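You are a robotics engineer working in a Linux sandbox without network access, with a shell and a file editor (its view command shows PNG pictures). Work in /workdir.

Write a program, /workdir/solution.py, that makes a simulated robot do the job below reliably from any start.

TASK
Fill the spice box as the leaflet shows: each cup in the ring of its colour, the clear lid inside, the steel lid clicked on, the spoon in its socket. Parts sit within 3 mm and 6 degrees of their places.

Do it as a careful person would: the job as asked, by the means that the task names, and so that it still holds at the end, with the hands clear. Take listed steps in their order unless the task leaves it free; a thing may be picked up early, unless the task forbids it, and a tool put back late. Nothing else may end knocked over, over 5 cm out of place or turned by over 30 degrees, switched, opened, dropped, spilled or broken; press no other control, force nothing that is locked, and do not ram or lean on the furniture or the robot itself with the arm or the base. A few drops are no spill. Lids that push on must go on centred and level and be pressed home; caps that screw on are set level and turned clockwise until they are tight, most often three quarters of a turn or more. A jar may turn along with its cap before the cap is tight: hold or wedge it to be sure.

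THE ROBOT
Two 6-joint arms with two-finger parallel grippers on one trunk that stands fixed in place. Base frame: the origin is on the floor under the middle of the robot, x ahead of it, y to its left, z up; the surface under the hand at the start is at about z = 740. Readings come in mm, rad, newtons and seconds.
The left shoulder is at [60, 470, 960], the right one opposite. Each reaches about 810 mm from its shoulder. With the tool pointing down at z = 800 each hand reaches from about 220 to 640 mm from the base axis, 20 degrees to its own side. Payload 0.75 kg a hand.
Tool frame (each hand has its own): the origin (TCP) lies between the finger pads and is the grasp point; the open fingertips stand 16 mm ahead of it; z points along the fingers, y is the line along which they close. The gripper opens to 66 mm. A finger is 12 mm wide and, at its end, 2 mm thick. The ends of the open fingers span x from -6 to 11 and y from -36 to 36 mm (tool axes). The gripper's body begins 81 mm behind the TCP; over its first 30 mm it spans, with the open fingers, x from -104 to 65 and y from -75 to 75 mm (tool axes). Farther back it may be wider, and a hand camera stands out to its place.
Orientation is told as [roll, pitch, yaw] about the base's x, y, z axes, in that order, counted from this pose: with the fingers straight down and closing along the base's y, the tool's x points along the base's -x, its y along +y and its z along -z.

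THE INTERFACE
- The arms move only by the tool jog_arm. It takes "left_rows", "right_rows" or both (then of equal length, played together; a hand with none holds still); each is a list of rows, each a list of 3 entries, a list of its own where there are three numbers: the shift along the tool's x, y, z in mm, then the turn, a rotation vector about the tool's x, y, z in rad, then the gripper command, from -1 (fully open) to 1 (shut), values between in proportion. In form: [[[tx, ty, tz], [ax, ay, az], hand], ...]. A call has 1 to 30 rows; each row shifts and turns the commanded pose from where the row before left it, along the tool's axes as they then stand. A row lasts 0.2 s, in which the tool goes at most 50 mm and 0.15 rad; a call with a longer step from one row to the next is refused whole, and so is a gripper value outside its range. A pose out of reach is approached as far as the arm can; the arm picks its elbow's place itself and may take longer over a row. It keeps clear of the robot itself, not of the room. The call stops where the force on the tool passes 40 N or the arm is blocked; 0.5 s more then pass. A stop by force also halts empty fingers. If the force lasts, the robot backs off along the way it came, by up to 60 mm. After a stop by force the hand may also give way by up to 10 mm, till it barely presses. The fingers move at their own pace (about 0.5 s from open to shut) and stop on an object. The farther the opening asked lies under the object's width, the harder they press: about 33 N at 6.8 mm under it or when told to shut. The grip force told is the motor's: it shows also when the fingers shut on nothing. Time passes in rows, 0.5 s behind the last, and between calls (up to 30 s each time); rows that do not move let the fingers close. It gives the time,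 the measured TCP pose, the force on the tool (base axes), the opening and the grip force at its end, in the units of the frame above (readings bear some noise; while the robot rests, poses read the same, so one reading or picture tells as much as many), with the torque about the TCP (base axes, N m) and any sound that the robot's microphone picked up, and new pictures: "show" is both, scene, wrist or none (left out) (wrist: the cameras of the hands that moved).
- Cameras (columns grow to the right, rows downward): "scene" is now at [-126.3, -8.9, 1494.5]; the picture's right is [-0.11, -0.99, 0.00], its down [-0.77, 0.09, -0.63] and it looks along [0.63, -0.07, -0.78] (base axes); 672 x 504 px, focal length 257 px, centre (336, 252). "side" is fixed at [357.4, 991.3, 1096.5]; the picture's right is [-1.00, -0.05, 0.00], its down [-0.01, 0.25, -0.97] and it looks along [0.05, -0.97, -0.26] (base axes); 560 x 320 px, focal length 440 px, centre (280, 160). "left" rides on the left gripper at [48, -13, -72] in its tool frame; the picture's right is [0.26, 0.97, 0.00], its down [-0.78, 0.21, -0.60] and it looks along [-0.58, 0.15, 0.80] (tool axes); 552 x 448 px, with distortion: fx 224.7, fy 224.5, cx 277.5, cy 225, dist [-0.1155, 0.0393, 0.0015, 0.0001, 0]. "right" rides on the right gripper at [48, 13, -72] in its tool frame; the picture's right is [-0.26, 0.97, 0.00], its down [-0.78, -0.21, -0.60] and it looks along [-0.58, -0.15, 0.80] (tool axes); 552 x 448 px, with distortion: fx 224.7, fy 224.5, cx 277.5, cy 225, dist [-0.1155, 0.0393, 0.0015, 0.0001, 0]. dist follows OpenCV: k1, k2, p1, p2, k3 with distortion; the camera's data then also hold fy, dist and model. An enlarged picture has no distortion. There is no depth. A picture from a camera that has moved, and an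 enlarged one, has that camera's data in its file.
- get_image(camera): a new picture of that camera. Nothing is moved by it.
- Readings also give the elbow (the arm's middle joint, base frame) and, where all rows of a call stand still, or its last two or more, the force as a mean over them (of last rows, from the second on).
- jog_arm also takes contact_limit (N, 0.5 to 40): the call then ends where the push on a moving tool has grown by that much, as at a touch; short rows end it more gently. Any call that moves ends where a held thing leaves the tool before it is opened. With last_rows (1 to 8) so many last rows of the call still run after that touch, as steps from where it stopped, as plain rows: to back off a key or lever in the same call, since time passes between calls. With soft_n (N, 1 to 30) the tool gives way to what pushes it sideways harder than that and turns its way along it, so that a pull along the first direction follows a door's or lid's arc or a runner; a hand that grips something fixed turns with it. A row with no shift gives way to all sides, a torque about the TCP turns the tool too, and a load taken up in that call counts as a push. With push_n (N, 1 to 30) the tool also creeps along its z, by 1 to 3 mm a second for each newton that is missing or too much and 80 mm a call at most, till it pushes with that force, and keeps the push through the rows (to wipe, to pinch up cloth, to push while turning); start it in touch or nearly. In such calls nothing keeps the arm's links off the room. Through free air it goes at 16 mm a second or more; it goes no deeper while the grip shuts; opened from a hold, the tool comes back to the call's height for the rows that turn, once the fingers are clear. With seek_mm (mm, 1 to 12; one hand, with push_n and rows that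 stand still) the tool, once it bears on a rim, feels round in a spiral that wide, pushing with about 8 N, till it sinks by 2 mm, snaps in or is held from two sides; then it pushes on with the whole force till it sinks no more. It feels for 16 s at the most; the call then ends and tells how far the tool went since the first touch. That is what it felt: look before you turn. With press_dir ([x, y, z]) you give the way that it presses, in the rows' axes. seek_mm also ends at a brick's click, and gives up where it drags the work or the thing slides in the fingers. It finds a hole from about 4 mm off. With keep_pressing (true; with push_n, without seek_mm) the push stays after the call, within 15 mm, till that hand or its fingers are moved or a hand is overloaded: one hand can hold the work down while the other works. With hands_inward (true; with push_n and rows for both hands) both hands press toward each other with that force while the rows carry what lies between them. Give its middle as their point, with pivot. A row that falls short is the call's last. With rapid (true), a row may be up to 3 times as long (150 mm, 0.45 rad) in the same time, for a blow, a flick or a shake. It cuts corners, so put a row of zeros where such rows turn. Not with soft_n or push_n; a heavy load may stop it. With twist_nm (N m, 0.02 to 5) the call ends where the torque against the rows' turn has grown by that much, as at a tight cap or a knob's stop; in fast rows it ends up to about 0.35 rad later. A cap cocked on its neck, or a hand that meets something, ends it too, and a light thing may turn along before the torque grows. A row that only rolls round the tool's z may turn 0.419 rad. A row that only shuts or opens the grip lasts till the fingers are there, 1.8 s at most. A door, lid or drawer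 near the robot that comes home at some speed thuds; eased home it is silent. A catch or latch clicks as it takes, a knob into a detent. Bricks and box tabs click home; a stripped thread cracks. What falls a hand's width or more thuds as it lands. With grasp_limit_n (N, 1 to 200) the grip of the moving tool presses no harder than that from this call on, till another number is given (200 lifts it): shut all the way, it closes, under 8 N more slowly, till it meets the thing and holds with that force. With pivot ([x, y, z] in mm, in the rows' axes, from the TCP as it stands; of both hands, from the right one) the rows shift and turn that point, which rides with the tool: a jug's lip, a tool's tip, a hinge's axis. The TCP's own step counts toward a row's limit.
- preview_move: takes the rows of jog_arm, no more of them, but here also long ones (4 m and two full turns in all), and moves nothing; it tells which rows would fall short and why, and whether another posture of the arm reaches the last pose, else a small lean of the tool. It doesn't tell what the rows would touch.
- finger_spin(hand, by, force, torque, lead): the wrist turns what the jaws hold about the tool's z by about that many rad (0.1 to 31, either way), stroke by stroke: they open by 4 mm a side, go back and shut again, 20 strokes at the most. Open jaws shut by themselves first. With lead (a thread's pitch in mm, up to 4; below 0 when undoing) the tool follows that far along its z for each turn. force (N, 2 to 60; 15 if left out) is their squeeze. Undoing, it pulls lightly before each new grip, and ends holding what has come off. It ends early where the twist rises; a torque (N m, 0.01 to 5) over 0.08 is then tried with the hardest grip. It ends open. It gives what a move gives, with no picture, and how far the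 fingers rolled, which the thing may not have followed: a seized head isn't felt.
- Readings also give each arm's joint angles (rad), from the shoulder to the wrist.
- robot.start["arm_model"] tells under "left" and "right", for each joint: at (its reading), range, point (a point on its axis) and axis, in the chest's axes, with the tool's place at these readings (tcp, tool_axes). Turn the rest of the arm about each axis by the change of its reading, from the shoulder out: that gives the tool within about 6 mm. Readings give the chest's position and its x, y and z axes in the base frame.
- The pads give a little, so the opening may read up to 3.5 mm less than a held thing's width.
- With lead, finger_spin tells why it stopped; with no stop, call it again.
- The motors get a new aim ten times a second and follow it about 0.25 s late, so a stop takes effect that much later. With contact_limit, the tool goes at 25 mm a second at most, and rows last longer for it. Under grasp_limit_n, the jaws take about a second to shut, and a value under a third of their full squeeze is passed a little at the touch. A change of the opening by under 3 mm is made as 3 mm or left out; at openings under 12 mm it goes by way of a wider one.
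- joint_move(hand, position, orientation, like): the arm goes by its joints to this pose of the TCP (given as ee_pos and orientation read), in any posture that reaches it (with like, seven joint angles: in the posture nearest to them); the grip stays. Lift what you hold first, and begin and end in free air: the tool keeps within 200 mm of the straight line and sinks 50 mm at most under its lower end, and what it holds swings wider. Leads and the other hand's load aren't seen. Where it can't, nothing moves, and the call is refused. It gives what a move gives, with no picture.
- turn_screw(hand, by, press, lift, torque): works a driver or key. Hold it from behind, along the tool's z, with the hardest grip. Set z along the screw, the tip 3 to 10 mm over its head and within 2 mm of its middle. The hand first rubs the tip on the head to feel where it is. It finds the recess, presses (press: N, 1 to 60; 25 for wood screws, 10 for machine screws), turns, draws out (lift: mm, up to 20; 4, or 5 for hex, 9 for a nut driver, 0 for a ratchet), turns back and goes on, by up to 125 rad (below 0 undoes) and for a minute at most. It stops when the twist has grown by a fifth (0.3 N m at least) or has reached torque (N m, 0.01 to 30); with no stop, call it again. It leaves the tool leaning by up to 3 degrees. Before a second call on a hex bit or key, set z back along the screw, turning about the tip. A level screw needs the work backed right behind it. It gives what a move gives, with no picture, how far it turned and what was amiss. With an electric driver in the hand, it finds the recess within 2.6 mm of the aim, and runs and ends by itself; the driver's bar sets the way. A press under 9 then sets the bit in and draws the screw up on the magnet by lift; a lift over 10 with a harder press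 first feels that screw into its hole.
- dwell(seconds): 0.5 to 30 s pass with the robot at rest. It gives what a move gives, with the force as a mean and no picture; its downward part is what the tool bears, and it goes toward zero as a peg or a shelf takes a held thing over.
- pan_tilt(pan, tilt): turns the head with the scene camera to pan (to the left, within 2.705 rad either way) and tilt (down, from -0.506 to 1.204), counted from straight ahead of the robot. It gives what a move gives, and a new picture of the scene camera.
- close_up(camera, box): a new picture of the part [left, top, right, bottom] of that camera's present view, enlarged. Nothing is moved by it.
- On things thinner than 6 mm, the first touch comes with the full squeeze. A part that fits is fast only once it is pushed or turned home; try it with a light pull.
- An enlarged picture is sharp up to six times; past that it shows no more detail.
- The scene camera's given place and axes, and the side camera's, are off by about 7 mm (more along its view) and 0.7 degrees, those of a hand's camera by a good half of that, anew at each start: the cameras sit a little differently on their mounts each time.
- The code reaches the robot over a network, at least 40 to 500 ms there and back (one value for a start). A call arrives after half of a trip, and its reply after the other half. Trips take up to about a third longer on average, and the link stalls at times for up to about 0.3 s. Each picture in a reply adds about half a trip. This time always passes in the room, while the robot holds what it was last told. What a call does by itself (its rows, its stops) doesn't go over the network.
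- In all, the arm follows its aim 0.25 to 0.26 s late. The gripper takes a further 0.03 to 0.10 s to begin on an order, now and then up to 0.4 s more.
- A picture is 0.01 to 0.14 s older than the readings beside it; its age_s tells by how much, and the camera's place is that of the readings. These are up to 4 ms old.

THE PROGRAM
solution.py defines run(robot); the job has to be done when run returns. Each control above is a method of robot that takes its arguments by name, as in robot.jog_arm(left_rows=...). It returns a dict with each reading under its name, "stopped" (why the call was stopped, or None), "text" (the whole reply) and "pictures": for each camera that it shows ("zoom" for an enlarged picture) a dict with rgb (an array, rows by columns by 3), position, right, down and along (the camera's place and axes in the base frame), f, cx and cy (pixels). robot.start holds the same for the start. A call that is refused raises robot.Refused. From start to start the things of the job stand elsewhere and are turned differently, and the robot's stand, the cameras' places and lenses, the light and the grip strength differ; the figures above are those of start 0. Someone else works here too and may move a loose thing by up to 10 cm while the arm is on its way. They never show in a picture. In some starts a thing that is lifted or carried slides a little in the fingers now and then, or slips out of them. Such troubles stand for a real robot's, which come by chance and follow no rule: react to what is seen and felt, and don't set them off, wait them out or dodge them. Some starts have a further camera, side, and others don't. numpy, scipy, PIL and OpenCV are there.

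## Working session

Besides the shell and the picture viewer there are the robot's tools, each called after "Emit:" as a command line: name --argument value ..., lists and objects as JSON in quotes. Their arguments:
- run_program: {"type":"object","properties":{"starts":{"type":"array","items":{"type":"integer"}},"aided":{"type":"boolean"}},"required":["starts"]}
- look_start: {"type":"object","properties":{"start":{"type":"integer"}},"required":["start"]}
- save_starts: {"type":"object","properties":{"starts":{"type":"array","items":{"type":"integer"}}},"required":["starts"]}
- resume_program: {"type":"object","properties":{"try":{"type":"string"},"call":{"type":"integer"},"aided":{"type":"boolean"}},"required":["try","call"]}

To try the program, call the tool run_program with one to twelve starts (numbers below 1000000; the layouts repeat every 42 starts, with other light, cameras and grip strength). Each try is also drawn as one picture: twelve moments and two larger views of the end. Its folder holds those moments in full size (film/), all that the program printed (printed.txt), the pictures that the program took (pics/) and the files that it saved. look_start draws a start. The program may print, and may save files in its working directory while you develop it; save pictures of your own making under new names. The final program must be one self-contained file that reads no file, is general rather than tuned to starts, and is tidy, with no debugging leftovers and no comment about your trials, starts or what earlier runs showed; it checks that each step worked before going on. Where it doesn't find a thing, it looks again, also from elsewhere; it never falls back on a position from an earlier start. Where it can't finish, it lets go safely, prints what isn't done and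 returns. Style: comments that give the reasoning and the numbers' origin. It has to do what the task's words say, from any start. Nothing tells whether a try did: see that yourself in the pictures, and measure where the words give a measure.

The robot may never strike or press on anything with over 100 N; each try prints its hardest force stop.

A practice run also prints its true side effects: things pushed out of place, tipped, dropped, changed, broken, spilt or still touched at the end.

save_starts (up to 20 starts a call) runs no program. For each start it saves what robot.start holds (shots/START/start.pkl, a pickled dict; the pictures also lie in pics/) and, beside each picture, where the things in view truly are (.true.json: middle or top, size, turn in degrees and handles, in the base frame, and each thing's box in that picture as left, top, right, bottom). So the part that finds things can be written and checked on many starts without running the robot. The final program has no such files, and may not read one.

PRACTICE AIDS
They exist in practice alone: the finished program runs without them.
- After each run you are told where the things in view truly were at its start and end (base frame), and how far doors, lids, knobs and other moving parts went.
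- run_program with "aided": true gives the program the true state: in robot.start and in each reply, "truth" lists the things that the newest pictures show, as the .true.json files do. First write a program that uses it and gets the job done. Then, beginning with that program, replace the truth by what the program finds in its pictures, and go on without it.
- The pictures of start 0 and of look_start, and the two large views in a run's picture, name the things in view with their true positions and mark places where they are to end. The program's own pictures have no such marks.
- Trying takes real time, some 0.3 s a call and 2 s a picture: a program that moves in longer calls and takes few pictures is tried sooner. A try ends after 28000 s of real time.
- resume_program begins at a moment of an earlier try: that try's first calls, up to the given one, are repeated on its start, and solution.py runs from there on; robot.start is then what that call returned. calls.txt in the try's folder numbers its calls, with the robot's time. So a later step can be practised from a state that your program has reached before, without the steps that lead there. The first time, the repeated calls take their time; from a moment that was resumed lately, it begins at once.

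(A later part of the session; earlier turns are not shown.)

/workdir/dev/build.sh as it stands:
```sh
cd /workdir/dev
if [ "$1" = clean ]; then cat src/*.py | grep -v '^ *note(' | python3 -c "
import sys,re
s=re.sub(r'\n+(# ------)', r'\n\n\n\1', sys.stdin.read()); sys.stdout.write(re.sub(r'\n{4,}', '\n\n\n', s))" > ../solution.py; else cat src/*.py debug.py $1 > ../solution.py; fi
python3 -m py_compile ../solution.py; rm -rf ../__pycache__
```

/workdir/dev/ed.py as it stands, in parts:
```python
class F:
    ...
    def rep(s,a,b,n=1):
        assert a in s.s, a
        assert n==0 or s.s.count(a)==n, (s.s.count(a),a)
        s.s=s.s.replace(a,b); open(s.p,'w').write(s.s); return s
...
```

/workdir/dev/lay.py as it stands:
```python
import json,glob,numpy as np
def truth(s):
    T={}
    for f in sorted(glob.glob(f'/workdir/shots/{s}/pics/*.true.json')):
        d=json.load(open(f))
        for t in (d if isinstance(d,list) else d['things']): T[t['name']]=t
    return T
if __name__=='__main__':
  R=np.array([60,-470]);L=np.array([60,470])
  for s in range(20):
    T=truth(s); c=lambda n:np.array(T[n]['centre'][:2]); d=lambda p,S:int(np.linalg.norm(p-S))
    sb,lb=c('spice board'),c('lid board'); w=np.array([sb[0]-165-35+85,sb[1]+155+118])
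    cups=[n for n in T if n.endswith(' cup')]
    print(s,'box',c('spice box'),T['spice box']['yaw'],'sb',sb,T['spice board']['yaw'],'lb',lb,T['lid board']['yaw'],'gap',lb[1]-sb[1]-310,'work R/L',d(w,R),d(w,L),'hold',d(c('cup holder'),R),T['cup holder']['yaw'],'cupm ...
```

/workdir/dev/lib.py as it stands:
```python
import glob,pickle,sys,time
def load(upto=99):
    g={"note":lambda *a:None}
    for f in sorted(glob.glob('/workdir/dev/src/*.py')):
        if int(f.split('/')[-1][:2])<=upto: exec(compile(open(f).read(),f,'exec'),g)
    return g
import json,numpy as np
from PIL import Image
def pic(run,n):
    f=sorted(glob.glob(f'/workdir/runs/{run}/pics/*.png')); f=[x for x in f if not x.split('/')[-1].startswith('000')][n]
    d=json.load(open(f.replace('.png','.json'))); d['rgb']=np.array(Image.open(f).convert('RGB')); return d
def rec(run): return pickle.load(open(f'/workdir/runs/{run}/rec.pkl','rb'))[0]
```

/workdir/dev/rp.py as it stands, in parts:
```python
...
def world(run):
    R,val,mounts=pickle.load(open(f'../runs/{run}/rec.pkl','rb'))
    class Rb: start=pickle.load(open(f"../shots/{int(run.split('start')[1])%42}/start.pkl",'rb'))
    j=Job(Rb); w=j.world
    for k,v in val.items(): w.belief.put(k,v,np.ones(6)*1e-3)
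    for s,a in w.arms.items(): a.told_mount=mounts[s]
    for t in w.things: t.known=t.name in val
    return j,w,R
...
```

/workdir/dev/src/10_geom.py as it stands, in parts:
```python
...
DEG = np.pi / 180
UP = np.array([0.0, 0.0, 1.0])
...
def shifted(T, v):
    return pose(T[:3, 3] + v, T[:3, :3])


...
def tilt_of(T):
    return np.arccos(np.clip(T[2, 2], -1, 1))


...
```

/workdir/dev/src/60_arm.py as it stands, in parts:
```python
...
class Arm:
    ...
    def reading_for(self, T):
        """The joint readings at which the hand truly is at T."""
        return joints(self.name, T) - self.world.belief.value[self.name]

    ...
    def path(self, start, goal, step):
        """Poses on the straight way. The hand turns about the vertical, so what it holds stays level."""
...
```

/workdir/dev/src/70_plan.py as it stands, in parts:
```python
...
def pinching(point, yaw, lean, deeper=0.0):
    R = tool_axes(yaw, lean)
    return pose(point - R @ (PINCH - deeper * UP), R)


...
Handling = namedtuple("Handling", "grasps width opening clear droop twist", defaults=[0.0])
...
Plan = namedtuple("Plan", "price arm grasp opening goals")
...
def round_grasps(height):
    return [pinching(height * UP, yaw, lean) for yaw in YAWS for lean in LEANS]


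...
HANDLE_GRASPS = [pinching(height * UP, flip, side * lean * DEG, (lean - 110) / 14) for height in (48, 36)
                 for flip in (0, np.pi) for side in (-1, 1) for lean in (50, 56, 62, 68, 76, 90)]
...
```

```bash
cd /workdir/dev; cat ed.py; cp -r src src_035; PYTHONPATH=. python3 - <<'E'
import ed
f=ed.F('70_plan')
f.rep('''# A cup is held 11 mm under its rim, so that the fingertips stay above the holder's plate. One that
# has fallen over has its -x side up, and can also be taken from there.
CUP_HOLD = Handling(round_grasps(32) + [pinching(26 * UP, flip, lean * DEG * np.cos(flip), 4)
                                        for flip in (0, np.pi) for lean in range(52, 125, 8)], 40.5, 56, 26, 14)
''','''# A cup is held 11 mm under its rim, so that the fingertips stay above the holder's plate. One that
# has fallen over has its -x side up, and can also be taken from there. Rolling the hand round such a cup
# adds to the reach; at 30 degrees the lower fingertip comes down to the table, so it goes less deep.
CUP_HOLD = Handling(round_grasps(32), 40.5, 56, 26, 14)
WALL_GRASPS = [pinching(26 * UP, flip + roll * DEG, lean * DEG * np.cos(flip), 4 - abs(roll) / 7)
               for flip in (0, np.pi) for roll in (0, -15, 15, -28, 28) for lean in range(52, 133, 8)]
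''')
f.rep('''        grasps = HANDLE_GRASPS if thing is self.world.spoon and tilt_of(start) > 0.5 else hold.grasps
''','''        grasps = hold.grasps
        if tilt_of(start) > 0.5:
            grasps = HANDLE_GRASPS if thing is self.world.spoon else grasps + WALL_GRASPS * (hold is CUP_HOLD)
''')
E
sh build.sh; cat t_plan2.py | head -30; (OMP_NUM_THREADS=1 python3 t_plan4.py 0 30 > a.txt 2>&1 &) ; OMP_NUM_THREADS=1 timeout 560 python3 t_plan4.py 30 60 > b.txt 2>&1; sleep 10; cat a.txt b.txt | cut -c1-200
```

```text
class F:
    def __init__(s,n): s.p='/workdir/dev/src/'+n+'.py' if n[0].isdigit() else '/workdir/dev/'+n; s.s=open(s.p).read()
    def rep(s,a,b,n=1):
        assert a in s.s, a
        assert n==0 or s.s.count(a)==n, (s.s.count(a),a)
        s.s=s.s.replace(a,b); open(s.p,'w').write(s.s); return s
    def between(s,a,b,new):
        i=s.s.index(a); j=s.s.index(b,i); s.s=s.s[:i]+new+s.s[j:]; open(s.p,'w').write(s.s); return s
# offline dry run of Job.do with perfect actions; usage: t_plan2.py seed_shift starts...
from lib import *
G=load(99); G['note']=lambda *a:None; globals().update(G)
import lay,t_plan
from t_plan import NM,ln
np.set_printoptions(precision=0,suppress=True)
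def make(s,rng=None,dx=0,dy=0):
    class R: start=pickle.load(open(f'../shots/{s}/start.pkl','rb')); Refused=KeyError
    j=Job(R); w=j.world; T=lay.truth(s)
    if 'lid board' not in T: T['lid board']=dict(centre=[T['spice board']['centre'][0]-8,T['spice board']['centre'][1]+570,744],yaw=-90,foot_top_z=[740],tilt=0)
    for t in w.things:
        tr=T[NM.get(t.name,t.name+' cup')]; yaw=(tr['yaw']+90)*DEG; p=np.r_[tr['centre'][:2],max(740,tr['foot_top_z'][0])]+[dx,dy,0]
        if t is w.box: p=p+13*heading(np.float64(yaw+np.pi/2))
        X=upright(p,yaw)
        if t in w.cups and tr['tilt']>10:
            sb=np.array(T['spice board']['centre']); c=np.array(tr['centre']); d=(c-sb)[:2]/[165,155]; k=np.abs(d).argmax()
            az=(0 if d[0]>0 else 180) if k==0 else (90 if d[1]>0 else -90)
            if tr['tilt']>80: az=tr['yaw']+90
            X=pose(c+[dx,dy,0],rot_z(az*DEG)@rot_y(tr['tilt']*DEG))@pose(-t.middle)
        w.settle(t,X,np.ones(6))
    w.settle(w.spoon,pose(),np.ones(6),w.block)
    w.table_edge=round((w.at(w.boards[0])[0,3]-dx)/50)*50-205+dx
    if rng:
        for a in w.arms.values(): w.belief.value[a.name]=rng.normal(size=6)*1.6*DEG
    for a in w.arms.values(): a.q=joints(a.name,pose((330,520*(1 if a.name=='left' else -1),980),tool_axes(0))); a.calibrated=True
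    return j,w
def dry(j,w,out):
    P=j.plan
    def slide_box(target,s):
        w.settle(w.box,shifted(w.at(w.box),(target-w.at(w.box)[:3,3])*[1,1,0]),np.ones(6)); out.append(f"{'push' if s.gap else 'pull'} {s.arm.name[0]}{ln(s.first)} {target[:2]}")
0 35 ok turm [320. -46.] d497 off94|via turm r33>40 [ 506. -150.]t20 m0.16q1 s0.3 3s
1 19 ok chil [ 545. -213.] d549 off67|via chil r26>48 [ 551. -270.]t20 m0.25q1 s0.2 4s
2 35 ok fenn [ 400. -242.] d410 off-46|via fenn r37>32 [ 401. -255.]t20 m0.15q1 s0.3 4s
3 34 ok salt [525. -75.] d611 off62|via salt r17>17 [ 540. -206.]t90|via salt r40>32 [ 551. -225.]t20 m0.12q1 s0.3 25s
4 30 ok cumi [386. -69.] d517 off75|via cumi r14>56 [ 416. -115.]t20 m0.21q1 s0.3 8s
5 28 ok rock [ 587. -162.] d610 off111|via rock r26>48 [ 571. -251.]t20 m0.23q1 s0.3 4s
6 18 ok chil [ 478. -128.] d541 off5|via chil r15>15 [ 480. -161.]t90|via chil r37>32 [ 491. -180.]t20 m0.07q1 s0.3 30s
7 39 ok turm [ 348. -242.] d368 off-40|via turm r37>32 [ 376. -239.]t20 m0.10q1 s0.3 12s
8 30 ok must [ 444. -177.] d483 off-164|via must r33>40 [ 461. -160.]t20 m0.12q1 s0.3 6s
9 17 ok cumi [ 468. -165.] d510 off77|via cumi r30>39 [ 476. -180.]t20 m0.08q1 s0.3 7s
10 32 ok cumi [523. -52.] d624 off10|via cumi r42>42 [ 492. -143.]t90|via cumi r26>48 [ 496. -154.]t20 m-0.02q4 s0.7 21s
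11 5 ok salt [ 410. -141.] d480 off-162|via salt r33>40 [ 431. -190.]t20 m0.19q1 s0.3 4s
12 25 ok fenn [ 325. -300.] d315 off136|via fenn r40>42 [ 371. -270.]t20 m0.04q4 s0.3 5s
13 37 ok cumi [ 411. -144.] d479 off-50|via cumi r45>35 [ 401. -193.]t20 m0.17q1 s0.3 5s
14 6 ok rock [ 409. -168.] d462 off158|via rock r14>56 [ 446. -180.]t20 m0.09q1 s0.3 27s
15 39 ok turm [ 381. -223.] d405 off-58|via turm r37>32 [ 376. -239.]t20 m0.07q1 s0.3 11s
16 22 ok chil [480. 110.] d716 off88|via chil l40>42 [521. 125.]t20 m0.14q1 s0.3 4s
17 31 ok rock [ 430. -184.] d468 off125|via rock r21>48 [ 386. -225.]t20 m0.19q1 s0.3 5s
18 37 ok must [609. -49.] d692 off-132|via must r33>40 [ 476. -193.]t20 m0.08q1 s0.3 3s
19 24 ok must [ 418. -197.] d450 off119|via must r14>56 [ 431. -210.]t20 m0.22q1 s0.3 5s
20 37 ok fenn [ 395. -303.] d374 off-94|via fenn r37>32 [ 386. -283.]t20 m0.25q1 s0.3 6s
21 12 ok rock [ 474. -258.] d466 off53|via rock r30>39 [ 466. -285.]t20 m0.16q1 s0.3 6s
22 32 ok must [ 540. -174.] d564 off120|via must r30>39 [ 511. -199.]t20 m0.11q1 s0.3 5s
23 1 ok turm [ 336. -264.] d345 off158|via turm r15>15 [ 386. -268.]t90|via turm r37>32 [ 386. -290.]t20 m0.21q1 s0.4 46s
24 16 ok must [529. -57.] d625 off78|via must r23>23 [ 475. -205.]t90|via must r37>32 [ 471. -224.]t20 m0.09q1 s0.4 25s
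25 21 ok fenn [ 387. -155.] d454 off171|via fenn r35>50 [ 401. -270.]t20 m-0.16q4 s4.3 3s
26 36 ok chil [544. -32.] d653 off156|via chil r30>39 [ 571. -100.]t20 m0.15q1 s0.3 3s
27 0 ok turm [ 406. -212.] d432 off126|via turm r14>56 [ 431. -230.]t20 m0.17q1 s0.3 5s
28 27 ok rock [300. -44.] d489 off19|via rock r20>56 [ 401. -185.]t20 m0.20q1 s0.3 4s
29 39 ok salt [486.  19.] d648 off-66|via salt l23>23 [541. 160.]t90|via salt l37>32 [556. 166.]t20 m0.18q1 s0.3 18s
30 4 ok fenn [ 477. -226.] d483 off-170|via fenn r26>48 [ 481. -280.]t20 m0.08q1 s0.3 4s
31 23 ok cumi [ 379. -118.] d476 off55|via cumi r20>56 [ 401. -195.]t20 m0.09q4 s0.3 7s
32 36 ok fenn [ 465. -139.] d523 off45|via fenn r23>23 [ 488. -205.]t90|via fenn r37>32 [ 481. -220.]t20 m0.12q1 s0.3 36s
33 36 ok chil [585. -93.] d646 off-106|via chil r40>32 [ 571. -100.]t20 m0.09q1 s0.3 4s
34 2 ok salt [ 457. -173.] d496 off106|via salt r14>56 [ 571. -290.]t20 m0.27q1 s0.3 3s
35 4 ok must [577. -99.] d636 off174|via must r40>32 [ 556. -100.]t20 m0.14q1 s0.3 4s
36 16 ok fenn [ 454. -174.] d492 off-123|via fenn r40>42 [ 501. -269.]t20 m0.12q1 s0.3 5s
37 6 ok turm [ 423. -236.] d432 off79|via turm r37>32 [ 431. -255.]t20 m0.10q1 s0.3 26s
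38 10 ok chil [ 431. -230.] d442 off-168|via chil r26>48 [ 446. -212.]t20 m0.21q1 s0.3 6s
39 41 ok chil [ 528. -138.] d574 off168|via chil r21>48 [ 551. -138.]t20 m0.15q1 s0.3 4s
40 23 ok rock [266. -68.] d452 off132|via rock r1>1 [ 416. -174.]t90|via rock r37>32 [ 416. -195.]t20 m0.12q1 s0.3 35s
41 27 ok cumi [ 277. -262.] d300 off-123|via cumi r37>32 [ 311. -260.]t20 m0.20q1 s0.3 7s
42 3 ok rock [ 577. -205.] d581 off43|via rock r31>58 [ 566. -218.]t20 m0.20q1 s0.2 4s
43 21 ok turm [ 403. -282.] d391 off83|via turm r21>48 [ 416. -300.]t20 m0.13q4 s0.3 5s
44 28 ok salt [ 568. -123.] d615 off-107|via salt r33>40 [ 571. -161.]t20 m0.13q1 s0.3 2s
45 38 ok turm [ 304. -371.] d263 off-5|via turm r40>42 [ 326. -428.]t20 m0.27q4 s0.3 5s
46 21 ok cumi [ 482. -157.] d526 off29|via cumi r14>56 [ 476. -180.]t20 m0.13q1 s0.3 5s
47 4 ok rock [ 618. -131.] d653 off38|via rock r23>23 [ 597. -194.]t90|via rock r33>40 [ 571. -220.]t20 m0.05q1 s0.3 20s
48 5 ok must [426. -33.] d570 off-169|via must r40>42 [506. -25.]t20 m0.16q1 s0.3 4s
49 1 ok must [ 375. -249.] d384 off-28|via must r46>23 [ 386. -290.]t20 m0.04q4 s0.2 5s
50 32 ok rock [587. 214.] d863 off156|via rock l37>32 [601. 206.]t20 m0.15q1 s0.3 5s
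51 16 ok cumi [568. -47.] d661 off36|via cumi r33>33 [ 527. -168.]t90|via cumi r14>56 [ 531. -164.]t20 m0.06q4 s0.3 19s
52 40 ok turm [ 426. -252.] d426 off145|via turm r21>48 [ 416. -285.]t20 m0.13q4 s0.3 4s
53 31 ok salt [ 432. -140.] d497 off-79|via salt r26>48 [ 401. -180.]t20 m0.24q1 s0.2 3s
54 13 ok fenn [ 514. -286.] d489 off18|via fenn r14>56 [ 566. -343.]t20 m0.26q1 s0.3 4s
55 40 ok rock [ 394. -135.] d473 off167|via rock r14>56 [ 371. -225.]t20 m0.16q5 s0.3 52s
56 15 ok rock [601. -66.] d675 off89|via rock r31>58 [ 536. -150.]t20 m0.14q1 s0.3 51s
57 2 ok turm [ 421. -245.] d425 off-6|via turm r30>39 [ 466. -290.]t20 m0.13q4 s0.3 4s
58 21 ok must [293. -42.] d487 off-82|via must l10>10 [277. 116.]t90|via must l21>48 [296. 105.]t20 m0.14q1 s0.3 33s
59 33 ok turm [ 502. -151.] d545 off52|via turm r14>56 [ 516. -165.]t20 m0.18q1 s0.3 6s
```

```bash
cd /workdir/dev; cat src/60_arm.py; sed -i 's/f"m{st\[.m.\]\[0\]:.2f}q{st\[.m.\]\[1\]} s{st\[.d.\]\[0\]:.1f}"/f"m{st['"'m'"'][0]:.2f}q{st['"'m'"'][1]} s{st['"'d'"'][0]:.1f}"+(tell(st) if st['"'m'"'][0]<.03 else "")/' t_plan4.py; tail -1 t_plan4.py; OMP_NUM_THREADS=1 python3 t_plan4.py 25 26; OMP_NUM_THREADS=1 python3 t_plan4.py 10 11
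```

```text
# -------------------------------------------------------------------------------------- arms

class Arm:
    """One arm, steered by where its hand truly is.

    A joint comes to rest off its command by its sag, plus or minus its friction according to the way
    it last moved. Both are added to the command beforehand, and learnt anew from each free move.
    """

    def __init__(self, world, side):
        self.world, self.robot, self.name, self.mount = world, world.robot, side, side + " camera"
        self.parent, self.known = None, True      # as for a Thing, since things ride on a hand
        self.held, self.asked = None, 66.0
        self.take(self.robot.start)
        self.aim, self.in_step = self.read, False      # the commanded pose, and whether it is known exactly
        self.told_mount = inv(self.read) @ View(self.robot.start["pictures"][side]).told
        world.belief.put(self.mount, self.told_mount, [3, 3, 4, 0.4 * DEG, 0.4 * DEG, 0.4 * DEG])
        self.forget_offsets()
        # Sag and friction a joint as measured with an empty hand, and how much they are to be trusted.
        self.lag = 1e-3 * np.array([[0, -18, -7, 0, -3, 0], [4.5, 13, 9, 2, 2, 6]]).T
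        self.lag_cov = 1e-6 * np.array([np.diag([a * a, b * b])
                                        for a, b in zip((3, 10, 7, 3, 5, 3), (2, 4, 4, 2, 2, 3))])

    def forget_offsets(self):
        self.world.belief.put(self.name, np.zeros(6), np.full(6, 1.6 * DEG))
        self.calibrated, self.misses = False, 0

    def take(self, reply):
        self.reply, self.read = reply, read_pose(reply, self.name)
        self.q, self.opening = joints(self.name, self.read), reply[self.name + "_width"]
        self.world.heard += "".join(line for line in reply["text"].splitlines() if line.startswith("heard"))

    @property
    def here(self):
        return self.world.at(self)

    def reading_for(self, T):
        """The joint readings at which the hand truly is at T."""
        return joints(self.name, T) - self.world.belief.value[self.name]

    def bearing(self, force, point):
        """How far past their place the joints have to be sent for a point on the hand to exert a force.

        A command that just lies deeper would also push sideways, the joints being unequally soft.
        """
        ends = [apply(forward(self.name, self.q + 1e-4 * d), point) for d in np.eye(6)]
        return (ends - apply(forward(self.name, self.q), point)) / 1e-4 @ force / 1000 / STIFFNESS

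    def jump(self, T):
        """Go by the joints to a pose as it is read; for free air only."""
        turned = Rotation.from_matrix(T[:3, :3] @ DOWN).as_euler("xyz")
        like = np.insert(joints(self.name, T), 2, 0)      # the robot counts a joint that these arms lack
        self.take(self.robot.joint_move(hand=self.name, position=T[:3, 3].tolist(), orientation=turned.tolist(),
                                        like=like.tolist()))
        self.aim, self.in_step = T, True

    def send(self, poses):
        """Command a run of poses. Returns why the robot stopped on the way, or None."""
        rows = []
        for T in poses:
            d = between(self.aim, T)
            # A row may take 50 mm and 0.15 rad.
            n = int(max(norm(d[:3]) / 48, norm(d[3:]) / 0.145)) + 1
            for step in [nudged(self.aim, d * (k + 1) / n) for k in range(n)]:
                row, self.aim = between(self.aim, step), step
                rows.append([row[:3].tolist(), row[3:].tolist(), 1 - self.asked / 33])
        for k in range(0, len(rows), 30):
            self.take(self.robot.jog_arm(**{self.name + "_rows": rows[k:k + 30]}))
            if self.reply["stopped"]:
                self.aim = self.read      # after a stop the robot goes on from where the hand is
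                return self.reply["stopped"]
            if "out of reach" in self.reply["text"]:      # the robot has cut the command back to about here
                self.aim, self.in_step = forward(self.name, self.q + self.lag[:, 0]), False
                return f"the {self.name} arm cannot go where it is sent"
        return None

    def ask_opening(self, width):
        """The fingers go to this width along with the next move."""
        self.asked = float(np.clip(width, 0, 66))

    def set_opening(self, width):
        self.ask_opening(width)
        self.send([self.aim])

    def within_reach(self, T):
        """T, drawn in as far as the arm is too short for it, and leant as far as the wrist cannot bend."""
        for _ in range(4):      # the one changes the other
            w = wrist_of(self.name, T)
            over = norm(w[:2]) - np.sqrt(max(STRETCH ** 2 - w[2] ** 2, 0))
            T = shifted(T, -max(over, 0) * unit(w * [1, 1, 0]))
            q = joints(self.name, T)
            over = q[4] - self.world.belief.value[self.name][4] - WRIST_BEND
            if over < 0:
                break
            T = pose(T[:3, 3], forward(self.name, q - over * np.eye(6)[4])[:3, :3])
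        return T

    def path(self, start, goal, step):
        """Poses on the straight way. The hand turns about the vertical, so what it holds stays level."""
        D = goal[:3, :3] @ start[:3, :3].T
        q0, q1 = joints(self.name, start), joints(self.name, goal)
        # Of the two ways round, take the one on which the last joint does not run into its stop.
        twist = q1[0] - q0[0] - (q1[5] - q0[5])
        twist += wrap(yaw_of(D) - twist)
        rest = turn_of(start[:3, :3].T @ rot_z(-twist) @ goal[:3, :3])
        shift = goal[:3, 3] - start[:3, 3]
        n = int(max(norm(shift) / step, (abs(twist) + norm(rest)) / 0.11)) + 1
        return [self.within_reach(pose(start[:3, 3] + s * shift, rot_z(s * twist) @ start[:3, :3] @ turn(s * rest)))
                for s in np.arange(1, n + 1) / n]

    def go(self, *goals, step=28, extra=None):
        """Move through some poses, `step` a row. Returns why the robot stopped on the way, or None.

        A move that ends in touch is given `extra`, joint angles to add for the force that it is to exert.
        """
        start = last = self.here
        poses, q, sense, travel = [], self.q, np.zeros(6), 0.0
        for goal in goals:
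            for T in self.path(last, goal, step):
                change = self.reading_for(T) + (0 if extra is None else extra) - q
                q, travel = q + change, travel + norm(change)
                sense = np.clip(sense + change / 0.0006, -1, 1)
                poses.append(forward(self.name, q + self.lag[:, 0] + sense * self.lag[:, 1]))
            last = goal
        stopped = self.send(poses + poses[-1:])
        length = norm(between(start, last) / [300, 300, 300, 2, 2, 2])
        self.world.belief.loosen(self.name, np.full(6, DRIFT * np.sqrt(length)))
        if extra is None and not stopped:
            self.learn(joints(self.name, self.aim) - self.q, sense, travel)
        return stopped

    def learn(self, lag, sense, travel):
        for j, wander in enumerate((1, 4, 4, 1.5, 2, 1.5)):
            self.lag_cov[j] += np.diag([1, 0.3]) * (wander * 1e-3) ** 2 * (2 * travel + 0.02)
            if abs(sense[j]) > 0.99:      # a joint that stood still tells nothing
                H = np.array([1, sense[j]])
                gain = self.lag_cov[j] @ H / (H @ self.lag_cov[j] @ H + 0.0008 ** 2)
                self.lag[j] += gain * (lag[j] - H @ self.lag[j])
                self.lag_cov[j] -= np.outer(gain, H @ self.lag_cov[j])

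    def move(self, *goals, **how):
        """A move on which a stop means trouble."""
        stopped = self.go(*goals, **how)
        if stopped:
            raise Trouble(stopped.split(";")[0])

    def miss(self, goal, point=(0, 0, 0)):
        """How far a point that rides with the hand is from where it would be with the hand at `goal`."""
        return apply(self.here, point) - apply(goal, point)

    def arrive(self, goal, across=1.2, height=1.5, point=(0, 0, 0), tries=5, step=15):
        """Move, and correct until one or more points are within the tolerances; the joints stick and slip.

        Returns how far to the side they are left.
        """
        while True:
            miss = np.atleast_2d(self.miss(goal, point))
            aside, turned = norm(miss[:, :2], axis=1).max(), norm(between(self.here, goal)[3:])
            if aside < across and np.abs(miss[:, 2]).max() < height and turned < 0.025 or not tries:
                return aside
            self.move(goal, step=step)
            tries -= 1

    print(seed,s,'ok' if ok else 'FAIL','|'.join(dict.fromkeys(o[:40] for o in out if o[:2]!='pu')),f"m{st['m'][0]:.2f}q{st['m'][1]} s{st['d'][0]:.1f}"+(tell(st) if st['m'][0]<.03 else ""),f'{time.time()-t0:.0f}s',flush=True)
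25 21 ok fenn [ 387. -155.] d454 off171|via fenn r35>50 [ 401. -270.]t20 m-0.16q4 s4.3|| margin -0.16 q4 with fennel [ 391. -246.  853.] step 4.28 q5 with fennel 3s
10 32 ok cumi [523. -52.] d624 off10|via cumi r42>42 [ 492. -143.]t90|via cumi r26>48 [ 496. -154.]t20 m-0.02q4 s0.7|| margin -0.02 q4 with cumin [ 515. -121.  844.] step 0.72 q5 with cumin 20s
```

```bash
cd /workdir/dev; PYTHONPATH=. python3 - <<'E'
import ed
f=ed.F('70_plan')
f.rep('''                for (cost, G), (more, _) in zip(taking, leaving):
''','''                for (cost, G), (more, place) in zip(taking, leaving):
''')
f.rep('''                        plans.append(Plan(cost + more, hand, G, opening, goals))
            if plans:
                return min(plans, key=lambda plan: plan.price)
        return None
''','''                        plans.append((Plan(cost + more, hand, G, opening, goals), place))
            for plan, place in sorted(plans, key=lambda option: option[0].price):
                # A hand that leans far can come in line with the forearm on the way, which would then have to spin.
                across = plan.arm.path(*(shifted(T @ plan.grasp, 70 * UP) for T in (start, place)), 40)
                if min(plan.arm.reading_for(T)[4] for T in across) > 0.3:
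                    return plan
        return None
''')
E
sh build.sh; (OMP_NUM_THREADS=1 python3 t_plan4.py 0 75 > a.txt 2>&1 &) ; OMP_NUM_THREADS=1 timeout 570 python3 t_plan4.py 75 150 > b.txt 2>&1; echo; wc -l a.txt b.txt; cat a.txt b.txt | grep -E "FAIL|margin|Error" | cut -c1-250
```

```text
  55 a.txt
  48 b.txt
 103 total
108 0 FAIL rock [341. -61.] d496 off-110|TROUBLE no hand can bring the rock salt  m0.26q1 s0.3 88s
```

```bash
cd /workdir/dev; pgrep -af "t_plan|t_path"; cmp ../solution.py good035.py; diff -r src_035 src; wc -l a.txt b.txt; cat a.txt b.txt | grep -E "FAIL|margin|Error" | cut -c1-250; grep -n "def load" -A8 lib.py
```

```text
../solution.py good035.py differ: byte 24904, line 515
diff -r src_035/70_plan.py src/70_plan.py
61,63c61,65
< # has fallen over has its -x side up, and can also be taken from there.
< CUP_HOLD = Handling(round_grasps(32) + [pinching(26 * UP, flip, lean * DEG * np.cos(flip), 4)
<                                         for flip in (0, np.pi) for lean in range(52, 125, 8)], 40.5, 56, 26, 14)
---
> # has fallen over has its -x side up, and can also be taken from there. Rolling the hand round such a cup
> # adds to the reach; at 30 degrees the lower fingertip comes down to the table, so it goes less deep.
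> CUP_HOLD = Handling(round_grasps(32), 40.5, 56, 26, 14)
> WALL_GRASPS = [pinching(26 * UP, flip + roll * DEG, lean * DEG * np.cos(flip), 4 - abs(roll) / 7)
>                for flip in (0, np.pi) for roll in (0, -15, 15, -28, 28) for lean in range(52, 133, 8)]
167c169,171
<         grasps = HANDLE_GRASPS if thing is self.world.spoon and tilt_of(start) > 0.5 else hold.grasps
---
>         grasps = hold.grasps
>         if tilt_of(start) > 0.5:
>             grasps = HANDLE_GRASPS if thing is self.world.spoon else grasps + WALL_GRASPS * (hold is CUP_HOLD)
174c178
<                 for (cost, G), (more, _) in zip(taking, leaving):
---
>                 for (cost, G), (more, place) in zip(taking, leaving):
178,180c182,187
<                         plans.append(Plan(cost + more, hand, G, opening, goals))
<             if plans:
<                 return min(plans, key=lambda plan: plan.price)
---
>                         plans.append((Plan(cost + more, hand, G, opening, goals), place))
>             for plan, place in sorted(plans, key=lambda option: option[0].price):
>                 # A hand that leans far can come in line with the forearm on the way, which would then have to spin.
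>                 across = plan.arm.path(*(shifted(T @ plan.grasp, 70 * UP) for T in (start, place)), 40)
>                 if min(plan.arm.reading_for(T)[4] for T in across) > 0.3:
>                     return plan
   75 a.txt
   48 b.txt
  123 total
73 34 FAIL chil [629. -29.] d720 off157|TROUBLE no hand can bring the chilli nea m0.17q1 s0.2 40s
108 0 FAIL rock [341. -61.] d496 off-110|TROUBLE no hand can bring the rock salt  m0.26q1 s0.3 88s
2:def load(upto=99):
3-    g={"note":lambda *a:None}
4-    for f in sorted(glob.glob('/workdir/dev/src/*.py')):
5-        if int(f.split('/')[-1][:2])<=upto: exec(compile(open(f).read(),f,'exec'),g)
6-    return g
7-import json,numpy as np
8-from PIL import Image
9-def pic(run,n):
10-    f=sorted(glob.glob(f'/workdir/runs/{run}/pics/*.png')); f=[x for x in f if not x.split('/')[-1].startswith('000')][n]
```

```bash
cd /workdir/dev; (OMP_NUM_THREADS=1 timeout 560 python3 t_path.py 3 $(seq 0 20) > a.txt 2>&1 &) ; OMP_NUM_THREADS=1 timeout 560 python3 t_path.py 3 $(seq 21 41) > b.txt 2>&1; sleep 15; wc -l a.txt b.txt; cat a.txt b.txt | awk '{print $2}' | sort | uniq -c; cat a.txt b.txt | grep -oE "margin [-0-9.]+ q[0-9]" | sort | head -3; cat a.txt b.txt | grep -E "FAIL|TROUBLE|Error" | cut -c1-200; cat x_fall.py x_drop.py | head -70
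```

```text
  21 a.txt
  21 b.txt
  42 total
     42 ok
margin -0.08 q5
margin 0.09 q1
margin 0.09 q1

def do(self):
    w=self.world; self.overview(); self.robot.get_image(camera='scene')
    arm=w.arms['right']; self.calibrate(arm); self.overview()
    for t in w.cups:
        tr=CUR['alltruth'][NM.get(t.name,t.name+' cup')]
        if tr['tilt']>5:
            c=np.array(tr['centre']); print(t.name,t.known,tr, (w.at(t), terr(w,t)) if t.known else '')
            v=w.enlarged(self.head,c,6); print('zoom',v.n); REC.append(('cam',v.n,w.camera(v),t.name,c))
            rad=np.arctan2(*(c-SHOULDER['right'])[1::-1])
            for yaw,lean,h in ((0,0.5 if c[0]>600 else 0,90),(1.5,0.0,60),(np.pi,-0.5 if c[0]>600 else 0,60)):
                try:
                    g=pinching(c+h*UP,rad+yaw,lean)
                    if self.plan.reach_cost(arm,g)==np.inf: print('no reach',yaw); continue
                    arm.move(*self.plan.way(arm,g)); v=w.picture(arm); REC.append(('cam',v.n,w.camera(v),t.name,c)); v=w.picture(arm,CLOSE); REC.append(('cam',v.n,w.camera(v),t.name,c))
                except Exception as e: print(e)
Job.do=do

# ===== practice: the program itself lets a part go on the way, to exercise the recovery =====
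import json
CASES=json.loads('''@CASES@''')
def _case(robot):
    p=robot.start['right_ee_pos']; print('cwd',os.getcwd()[-30:]) if 0 else None
    return CASES[min(CASES,key=lambda k:norm(np.array(CASES[k]['p'])-p))]
_ji=Job.__init__
def ji(self,r):
    _ji(self,r); CUR['case']=c=_case(r); note('case',c)
    if c.get('only'): self.unseated=lambda:[t for t in Job.unseated(self) if t.name in c['only']]
Job.__init__=ji
_ins=Job.insert
def ins(self,arm,*a):
    d=CUR['case']['drop']
    if arm.held.name in d: CUR['drop']=d.pop(arm.held.name)
    elif CUR['case'].get('stop')==arm.held.name: print('STOP: has it again'); raise KeyboardInterrupt
    return _ins(self,arm,*a)
Job.insert=ins
_send=Arm.send
def send(self,poses):
    f=CUR.pop('drop',None)
    if f is None: return _send(self,poses)
    a,b=poses[0][:2,3],poses[-1][:2,3]
    k=next(i for i,T in enumerate(poses) if norm(T[:2,3]-a)>=f*norm(b-a)); g=self.asked
    if k>1: _send(self,poses[:k-1])
    self.ask_opening(self.opening+14); _send(self,poses[max(k-1,0):k+1]+poses[k:k+1]*2); self.asked=g; _send(self,[self.aim]*3)
    note('DROPPED',self.held.name,self.here[:3,3]); return 'let go for practice'
Arm.send=send

_tb=Survey.take_best
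def tb(self,thing,how):
    if not self.wide.arm and thing.name in CUR['case'].get('blind',[]) and (thing.name in self.world.belief.value or thing is not self.world.spoon): return
    _tb(self,thing,how); note('hunt',self.wide.arm and self.wide.arm.name,thing.name,how.__name__,thing.known) if self.wide.arm or CUR.get('old') else 0
Survey.take_best=tb

_do=Job.do
def do(self):
    try: return _do(self)
    except KeyboardInterrupt: return self.unseated()
Job.do=do
```

```bash
cd /workdir/dev; cat a.txt b.txt | grep -E "margin -0.08" | cut -c1-400; cat mkdrop.py; cat debug.py | head -120
```

```text
20 ok  || margin -0.08 q5 to turmeric [ 248. -318.  980.] step 0.29 q2 from spoon 2s
# usage: mkdrop.py '{"5":{"only":[..],"drop":{"spoon":0.3}}}' [extra.py]
import sys,json,pickle,os
C=json.loads(sys.argv[1])
for k in C: C[k]['p']=[float(v) for v in pickle.load(open(f'../shots/{k}/start.pkl','rb'))['right_ee_pos']]
s=open('x_drop.py').read().replace('@CASES@',json.dumps(C))
for e in sys.argv[2:]: s+=open(e).read()
open('/tmp/xd.py','w').write(s); os.system('sh build.sh /tmp/xd.py')

# ===== development aids =====
import pickle, time, traceback, os
np.set_printoptions(precision=1, suppress=True, linewidth=200)
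LOG=open('log.txt','w'); REC=[]; CUR={'t':0,'n':0,'truth':{},'seen':[],'used':None}
NM={'box':'spice box','holder':'cup holder','steel lid':'spice box lid','clear lid':'clear inner lid','spoon':'spice spoon','right board':'spice board','left board':'lid board','mustard':'mustard seed cup','chilli':'chilli powder cup','spoon block':'-'}
MID={'box':(0,-13,28),'holder':(0,0,10),'steel lid':(0,0,25),'clear lid':(0,0,10.5),'spoon':(0,0,41.5),'right board':(0,0,15),'left board':(0,0,4)}
_print=print
def note(*a):
    LOG.write(f"[{CUR['t']:.0f}] "+' '.join(f'{x:.2f}' if isinstance(x,float) else str(x) for x in a)+'\n'); LOG.flush()
def print(*a): note(*a); _print(f"[{CUR['t']:.0f}]",*[str(x)[:110] if 'Traceback' not in str(x) else x for x in a])
class Spy:
    def __init__(s,r): s.r=r; s.start=r.start; s.Refused=r.Refused
    def __getattr__(s,n):
        f=getattr(s.r,n)
        def g(**k):
            r=f(**k); CUR['calls']=CUR.get('calls',0)+1
            if r.get('pictures') and r.get('truth'): CUR['truth']={t['name']:t for t in r['truth']}; CUR.setdefault('alltruth',{}).update(CUR['truth'])
            return r
        return g
def terr(w,t):
    tr=CUR['truth'].get(NM.get(t.name,t.name+' cup'))
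    if not tr: return ''
    T=w.at(t); e=apply(T,MID.get(t.name,(0,0,21.5)))-tr['centre']
    return f"T{np.array(tr['centre']).astype(int)}e{e.round().astype(int)}"+(f"y{wrap(yaw_of(T)-(tr['yaw']+90)*DEG)/DEG:.0f}@{tr['yaw']+90:.0f}" if t.turns else '')+(f"t{tilt_of(T)/DEG:.0f}/{tr['tilt']}" if tr['tilt']>2 or tilt_of(T)>.05 else '')
_take=Arm.take
def take(self,reply):
    _take(self,reply); CUR['t']=reply['t']
    REC.append(('read',reply['t'],self.name,self.read,getattr(self,'aim',None),self.opening,reply[self.name+'_ft_force']))
    for l in reply['text'].split('\n'):
        if 'heard' in l.lower(): note('SOUND',l)
        if 'out of reach' in l: note('SHORT',l[:200],self.read[:3,3],'call',CUR.get('calls'))
    if reply['stopped']: note('STOP',self.name,reply['stopped'][:90],self.read[:3,3],'call',CUR.get('calls'))
Arm.take=take
_pic=World.picture
def picture(self,arm=None,box=None):
    flush(self); v=_pic(self,arm,box); CUR['n']+=1; v.n=CUR['n']; v.marks=[]; v.words=[]; CUR.setdefault('views',[]).append(v); return v
World.picture=picture
def flush(w,all=False):
    keep=[]
    for v in CUR.get('views',[]):
        if v.arm is None and not all: keep.append(v); continue
        im=(v.rgb[...,::-1]**0.75*255).astype(np.uint8)
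        for uv,ok in v.marks:
            for u in np.round(uv).astype(int): im[np.clip(u[1],0,im.shape[0]-1),np.clip(u[0],0,im.shape[1]-1)]=(0,255,0) if ok else (0,0,255)
        cv2.putText(im,f"{v.n} "+' '.join(v.words)[:70],(2,12),0,0.42,(0,255,255),1)
        cv2.imwrite(f'v{v.n:03d}.jpg',im,[1,88])
    CUR['views']=keep
_match=World.match
def match(self,view,thing,place,e,p):
    r=_match(self,view,thing,place,e,p); CUR['seen'].append(r); return r
World.match=match
_ti=World.take_in
def take_in(self,view,thing,seen): CUR['used']=seen; _ti(self,view,thing,seen)
World.take_in=take_in
_obs=World.observe
def observe(self,view,thing,slack=None,news_only=False):
    CUR['seen']=[]; CUR['used']=None; exp,pri=self.belief.predict(*self.model(view,thing)); place=self.at(thing)
    r=_obs(self,view,thing,slack,news_only); S=[s for s in CUR['seen'] if s]
    if not S:
        if view.arm: note(f"v{view.n}",view.arm.name[0],thing.name,'unseen')
        return r
    s=CUR['used'] or S[0]
    P=self.visible(view,thing,s.pose,place@inv(s.pose))[0]; view.marks.append((view.pixels(apply(s.pose,P)),r)); view.words.append(f'{thing.name[:5]}{s.share*100:.0f}')
    d=between(exp,s.pose); d=np.r_[place[:3,:3]@d[:3],place[:3,:3]@d[3:]/DEG]
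    if view.arm or not r or s is not S[0]: note(f"v{view.n}",view.arm.name[0] if view.arm else 's',thing.name,'HELD' if isinstance(thing.parent,Arm) else '',r,'/'.join(f'{x.share:.2f}' for x in S),'MOVED' if s is not S[0] else '',len(P),d,terr(self,thing))
    if r: REC.append(('see',CUR['t'],view.n,view.arm and view.arm.name,view.arm and view.arm.q.copy(),view.told,thing.name,getattr(thing.parent,'name',None),view.arm and view.arm.held and view.arm.held.name,tuple(s),self.at(thing)))
    return r
World.observe=observe
_trial=Survey.trial
def trial(self,thing,T,loose=None):
    f=_trial(self,thing,T,loose)
    if f and (CUR.get('old') or loose): X=self.world.camera(f.view)@f.seen.pose; note('  find',thing.name,'loose' if loose else '',float(f.merit),float(f.seen.share),apply(X,thing.middle),tilt_of(X)/DEG)
    return f
Survey.trial=trial
def wrapj(name):
    f=getattr(Job,name)
    def g(self,*a,**k):
        if name!='calibrate' or not a[0].calibrated: note('>',name,*[x.name for x in a if hasattr(x,'name')],'call',CUR.get('calls'))
        REC.append(('step',CUR['t'],name,[x.name for x in a if hasattr(x,'name')])); return f(self,*a,**k)
    setattr(Job,name,g)
for n in('calibrate','put_away','pick','set_down','insert','slide_box','recover'): wrapj(n)
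_ov=Job.overview
def ov(self):
    _ov(self); w=self.world; flush(w,True); CUR['truth']=CUR.get('alltruth',{})
    now={t.name:w.at(t)[:3,3] if t.known else None for t in w.things}; old=CUR.get('old',{}); CUR['old']=now
    note('survey',*[f"{t.name}:{'?' if now[t.name] is None else np.round(now[t.name]).astype(int)}"+(f'y{yaw_of(w.at(t))/DEG:.0f}' if t.turns and t.known else '')+(f't{tilt_of(w.at(t))/DEG:.0f}' if t.known and tilt_of(w.at(t))>.05 else '')+(terr(w,t) if old and t.name in w.belief.value else '') for t in w.things if now[t.name] is None or old.get(t.name) is None or norm(now[t.name]-old[t.name])>6])
Job.overview=ov
def verdict(job):
    job.robot.get_image(camera='scene'); T=CUR['truth']
    if 'spice box' not in T: return
    b=T['spice box']; B=upright(b['centre'],(b['yaw']+90)*DEG)@pose((0,13,-28)); out=[]
    for t,s in job.seats.items():
        tr=T.get(NM.get(t.name,t.name+' cup')) or CUR['alltruth'][NM.get(t.name,t.name+' cup')]
        want=B@(job.seats[job.world.holder].pose if s.parent is job.world.holder else pose())@s.pose; e=tr['centre']-apply(want,MID.get(t.name,(0,0,21.5)))
        y=wrap((tr['yaw']-b['yaw'])*DEG)/DEG if t.turns else 0
        if NM.get(t.name,t.name+' cup') in T or t.parent is not s.parent: out.append(f"{t.name[:4]}{norm(e):.0f}"+(f'y{y:.0f}' if t.turns else '')+(f"t{tr['tilt']}" if tr['tilt']>1 else ''))
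    print('END',' '.join(out))
_run=run
def run(robot):
    _init=Job.__init__
    def init(self,r): _init(self,r); CUR['job']=self
    Job.__init__=init; t0=time.time()
    try: _run(Spy(robot))
    except Exception: print(traceback.format_exc()[-700:])
    w=CUR['job'].world; flush(w,True); verdict(CUR['job'])
    for s,a in w.arms.items(): note(s,'offsets',w.belief.value[s]/DEG,'mount',between(a.told_mount,w.belief.value[a.mount])[:3])
    pickle.dump((REC,w.belief.value,{s:a.told_mount for s,a in w.arms.items()}),open('rec.pkl','wb')); note('real s',time.time()-t0)
```

```bash
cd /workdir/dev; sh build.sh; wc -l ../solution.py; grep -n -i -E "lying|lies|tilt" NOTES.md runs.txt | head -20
```

```text
2161 ../solution.py
```

Emit:
run_program --starts '[207]' --aided true

```text
start 207: the program ran to its end; ended at 826 s after 539 calls; force stops 0; side effects: none; picture: runs/037_start207/film.png
truly, at the start (base frame, mm): spice box middle [545.0, 127.0, 768.0], turned -89.0 degrees; cup holder middle [609.0, -256.0, 759.0], turned -127.0 degrees; salt cup middle [449.0, -131.0, 770.0], turned -88.0 degrees; turmeric cup middle [421.0, -313.0, 770.0], turned 78.0 degrees; mustard seed cup middle [507.0, -56.0, 770.0], turned -166.0 degrees; fennel cup middle [442.0, -208.0, 770.0], turned -88.0 degrees; chilli powder cup middle [603.0, -73.0, 770.0], turned -109.0 degrees; cumin cup middle [336.0, -141.0, 770.0], turned 97.0 degrees; rock salt cup middle [441.0, -56.0, 770.0], turned -88.0 degrees; clear inner lid middle [428.0, 350.0, 759.0], turned -92.0 degrees; spice spoon middle [361.0, -54.0, 791.0], turned -88.0 degrees; spice box lid middle [580.0, 472.0, 774.0], turned -92.0 degrees; spice board middle [501.0, -174.0, 755.0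], turned -88.0 degrees; lid board middle [508.0, 414.0, 744.0], turned -92.0 degrees
truly, at the end (base frame, mm): spice box middle [513.0, 112.0, 768.0], turned -87.0 degrees; cup holder middle [513.0, 125.0, 755.0], turned -86.0 degrees; salt cup middle [512.0, 125.0, 766.0], turned -119.0 degrees; turmeric cup middle [517.0, 68.0, 766.0], turned 129.0 degrees; mustard seed cup middle [562.0, 101.0, 766.0], turned -113.0 degrees; fennel cup middle [559.0, 157.0, 766.0], turned 21.0 degrees; chilli powder cup middle [509.0, 181.0, 766.0], turned 49.0 degrees; cumin cup middle [461.0, 150.0, 766.0], turned -4.0 degrees; rock salt cup middle [466.0, 95.0, 766.0], turned -108.0 degrees; clear inner lid middle [512.0, 126.0, 798.0], turned -132.0 degrees; spice spoon middle [517.0, 19.0, 792.0], turned -87.0 degrees; spice box lid middle [512.0, 125.0, 813.0], turned -147.0 degrees; lid board middle [508.0, 414.0, 744.0], turned -92.0 degrees; yellow t-shirt middle [683.0, -490.0, 772.0], its own corners (two of the hem, then the upper outer ends) [[604.0, -495.0, 741.0], [676.0, -487.0, 741.0], [732.0, -589.0, 741.0], [628.0, -413.0, 741.0]], the middle of its top edge [767.0, -513.0, 745.0], 21% lying open
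[114] Trouble: stopped in row 4 (right hand): the held thing left the tool.
[206] Trouble: stopped in row 2 (right hand): the held thing left the tool.
[396] Trouble: stopped in row 4 (right hand): the held thing left the tool.
[499] Trouble: stopped in row 7 (right hand): the held thing left the tool.
[563] Trouble: stopped in row 5 (right hand): the held thing left the tool.
[823] The spice box is filled and closed, and the spoon is in its socket.
[823] END hold1y1 salt0 fenn2 must1 chil0 turm2 rock1 cumi1 clea1 stee0 spoo1y0t3
```

```bash
cd /workdir/runs/037_start207; grep -E "survey|Trouble|STOP|SOUND|> (pick|set_down|put_away)|plan " log.txt | cut -c1-190 | sed -n 2,90p
```

```text
[78] survey box:[381  99 740]y4T[386  94 768]e[-4 -7  0]y-1@5
[78] plan holder 21.67 right 19.00
[102] > pick holder call 48
[114] STOP right stopped in row 4 (right hand): the held thing left the tool; the commanded pose is now the [ 598.4 -233.9  796.3] call 55
[114] Trouble: stopped in row 4 (right hand): the held thing left the tool.
[120] survey right board:[ 509 -172  740]y3T[ 501 -174  755]e[8 2 0]y1@2 left board:[511 417 740]y-1T[508 414 744]e[3 3 0]y1@-2 box:[392 109 740]y5T[386  94 768]e[8 2 0]y0@5 holder:[ 612 -25
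[120] plan holder 29.25 right 25.00
[133] > pick holder call 62
[185] survey holder:[393 110 745]y6T[386 108 755]e[7 2 0]y1@5
[185] plan salt 14.93 right 25.00
[185] > pick salt call 103
[206] STOP right stopped in row 2 (right hand): the held thing left the tool; the commanded pose is now the [ 446.9 -134.6  848.8] call 116
[206] Trouble: stopped in row 2 (right hand): the held thing left the tool.
[211] survey salt:[ 449 -118  749]T[ 442 -118  770]e[7 0 1]
[211] plan salt 14.94 right 25.00
[211] > pick salt call 121
[252] survey salt:[391 110 745]T[385 107 766]e[6 3 1]
[252] > pick fennel call 148
[276] > set_down right call 160
[302] survey fennel:[564  33 740]T[558  32 761]e[6 1 0]
[302] plan fennel 15.51 left 25.00
[302] > pick fennel call 172
[339] survey fennel:[437 141 745]T[431 140 766]e[6 1 1]
[339] plan mustard 22.23 left 31.00
[339] > pick mustard call 198
[378] survey mustard:[443  86 745]T[435  85 766]e[8 1 1]
[378] > pick chilli call 226
[393] > set_down right call 235
[396] STOP right stopped in row 4 (right hand): the held thing left the tool; the commanded pose is now the [596.8 -67.8 847.1] call 236
[396] Trouble: stopped in row 4 (right hand): the held thing left the tool.
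[401] survey chilli:[595 -81 749]T[589 -84 770]e[6 3 0]
[401] > pick chilli call 241
[425] > set_down right call 257
[441] survey chilli:[534  18 740]T[531  15 761]e[3 3 0]
[441] plan chilli 16.58 left 25.00
[441] > pick chilli call 267
[480] survey chilli:[386 164 745]T[381 163 766]e[5 1 1]
[480] plan turmeric 14.11 right 14.00
[480] > pick turmeric call 290
[499] STOP right stopped in row 7 (right hand): the held thing left the tool; the commanded pose is now the [ 412.3 -238.3  895. ] call 303
[499] Trouble: stopped in row 7 (right hand): the held thing left the tool.
[502] survey turmeric:[ 396 -481  740]T[ 388 -483  761]e[8 2 0]
[502] plan turmeric 14.43 right 14.00
[502] > pick turmeric call 307
[546] survey turmeric:[397  54 745]T[392  50 766]e[5 4 0]
[546] plan rock salt 15.01 right 14.00
[546] > pick rock salt call 336
[563] STOP right stopped in row 5 (right hand): the held thing left the tool; the commanded pose is now the [412.5 -25.4 852.2] call 345
[563] Trouble: stopped in row 5 (right hand): the held thing left the tool.
[569] survey rock salt:[488 -56 749]T[481 -58 770]e[7 2 0]
[569] plan rock salt 13.68 right 14.00
[569] > pick rock salt call 350
[616] survey rock salt:[347  76 745]T[341  76 766]e[6 0 1]
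[616] plan cumin 19.41 left 30.00
[616] > pick cumin call 384
[663] survey cumin:[341 132 745]T[334 131 766]e[7 1 1]
[663] plan clear lid 4.29 left 0.00
[670] > pick clear lid call 419
[697] survey clear lid:[391 111 788]T[386 109 798]e[5 2 0]
[697] plan steel lid 2.27 left 0.00
[703] > pick steel lid call 443
[732] SOUND heard: snap
[739] survey steel lid:[390 110 788]T[385 108 813]e[5 2 0]
[768] survey box:[517 129 740]y6T[513 112 768]e[5 4 0]y3@3 holder:[518 129 746]y7T[513 125 755]e[5 4 1]y3@4 steel lid:[517 129 788]T[512 125 813]e[5 4 0] clear lid:[517 130 788]T[512 126 798
[768] plan spoon 13.24 left 31.00
[768] > pick spoon call 490
[823] survey spoon:[526  24 750]y5t4T[517  19 792]e[6 4 0]y2@3t4/3
```

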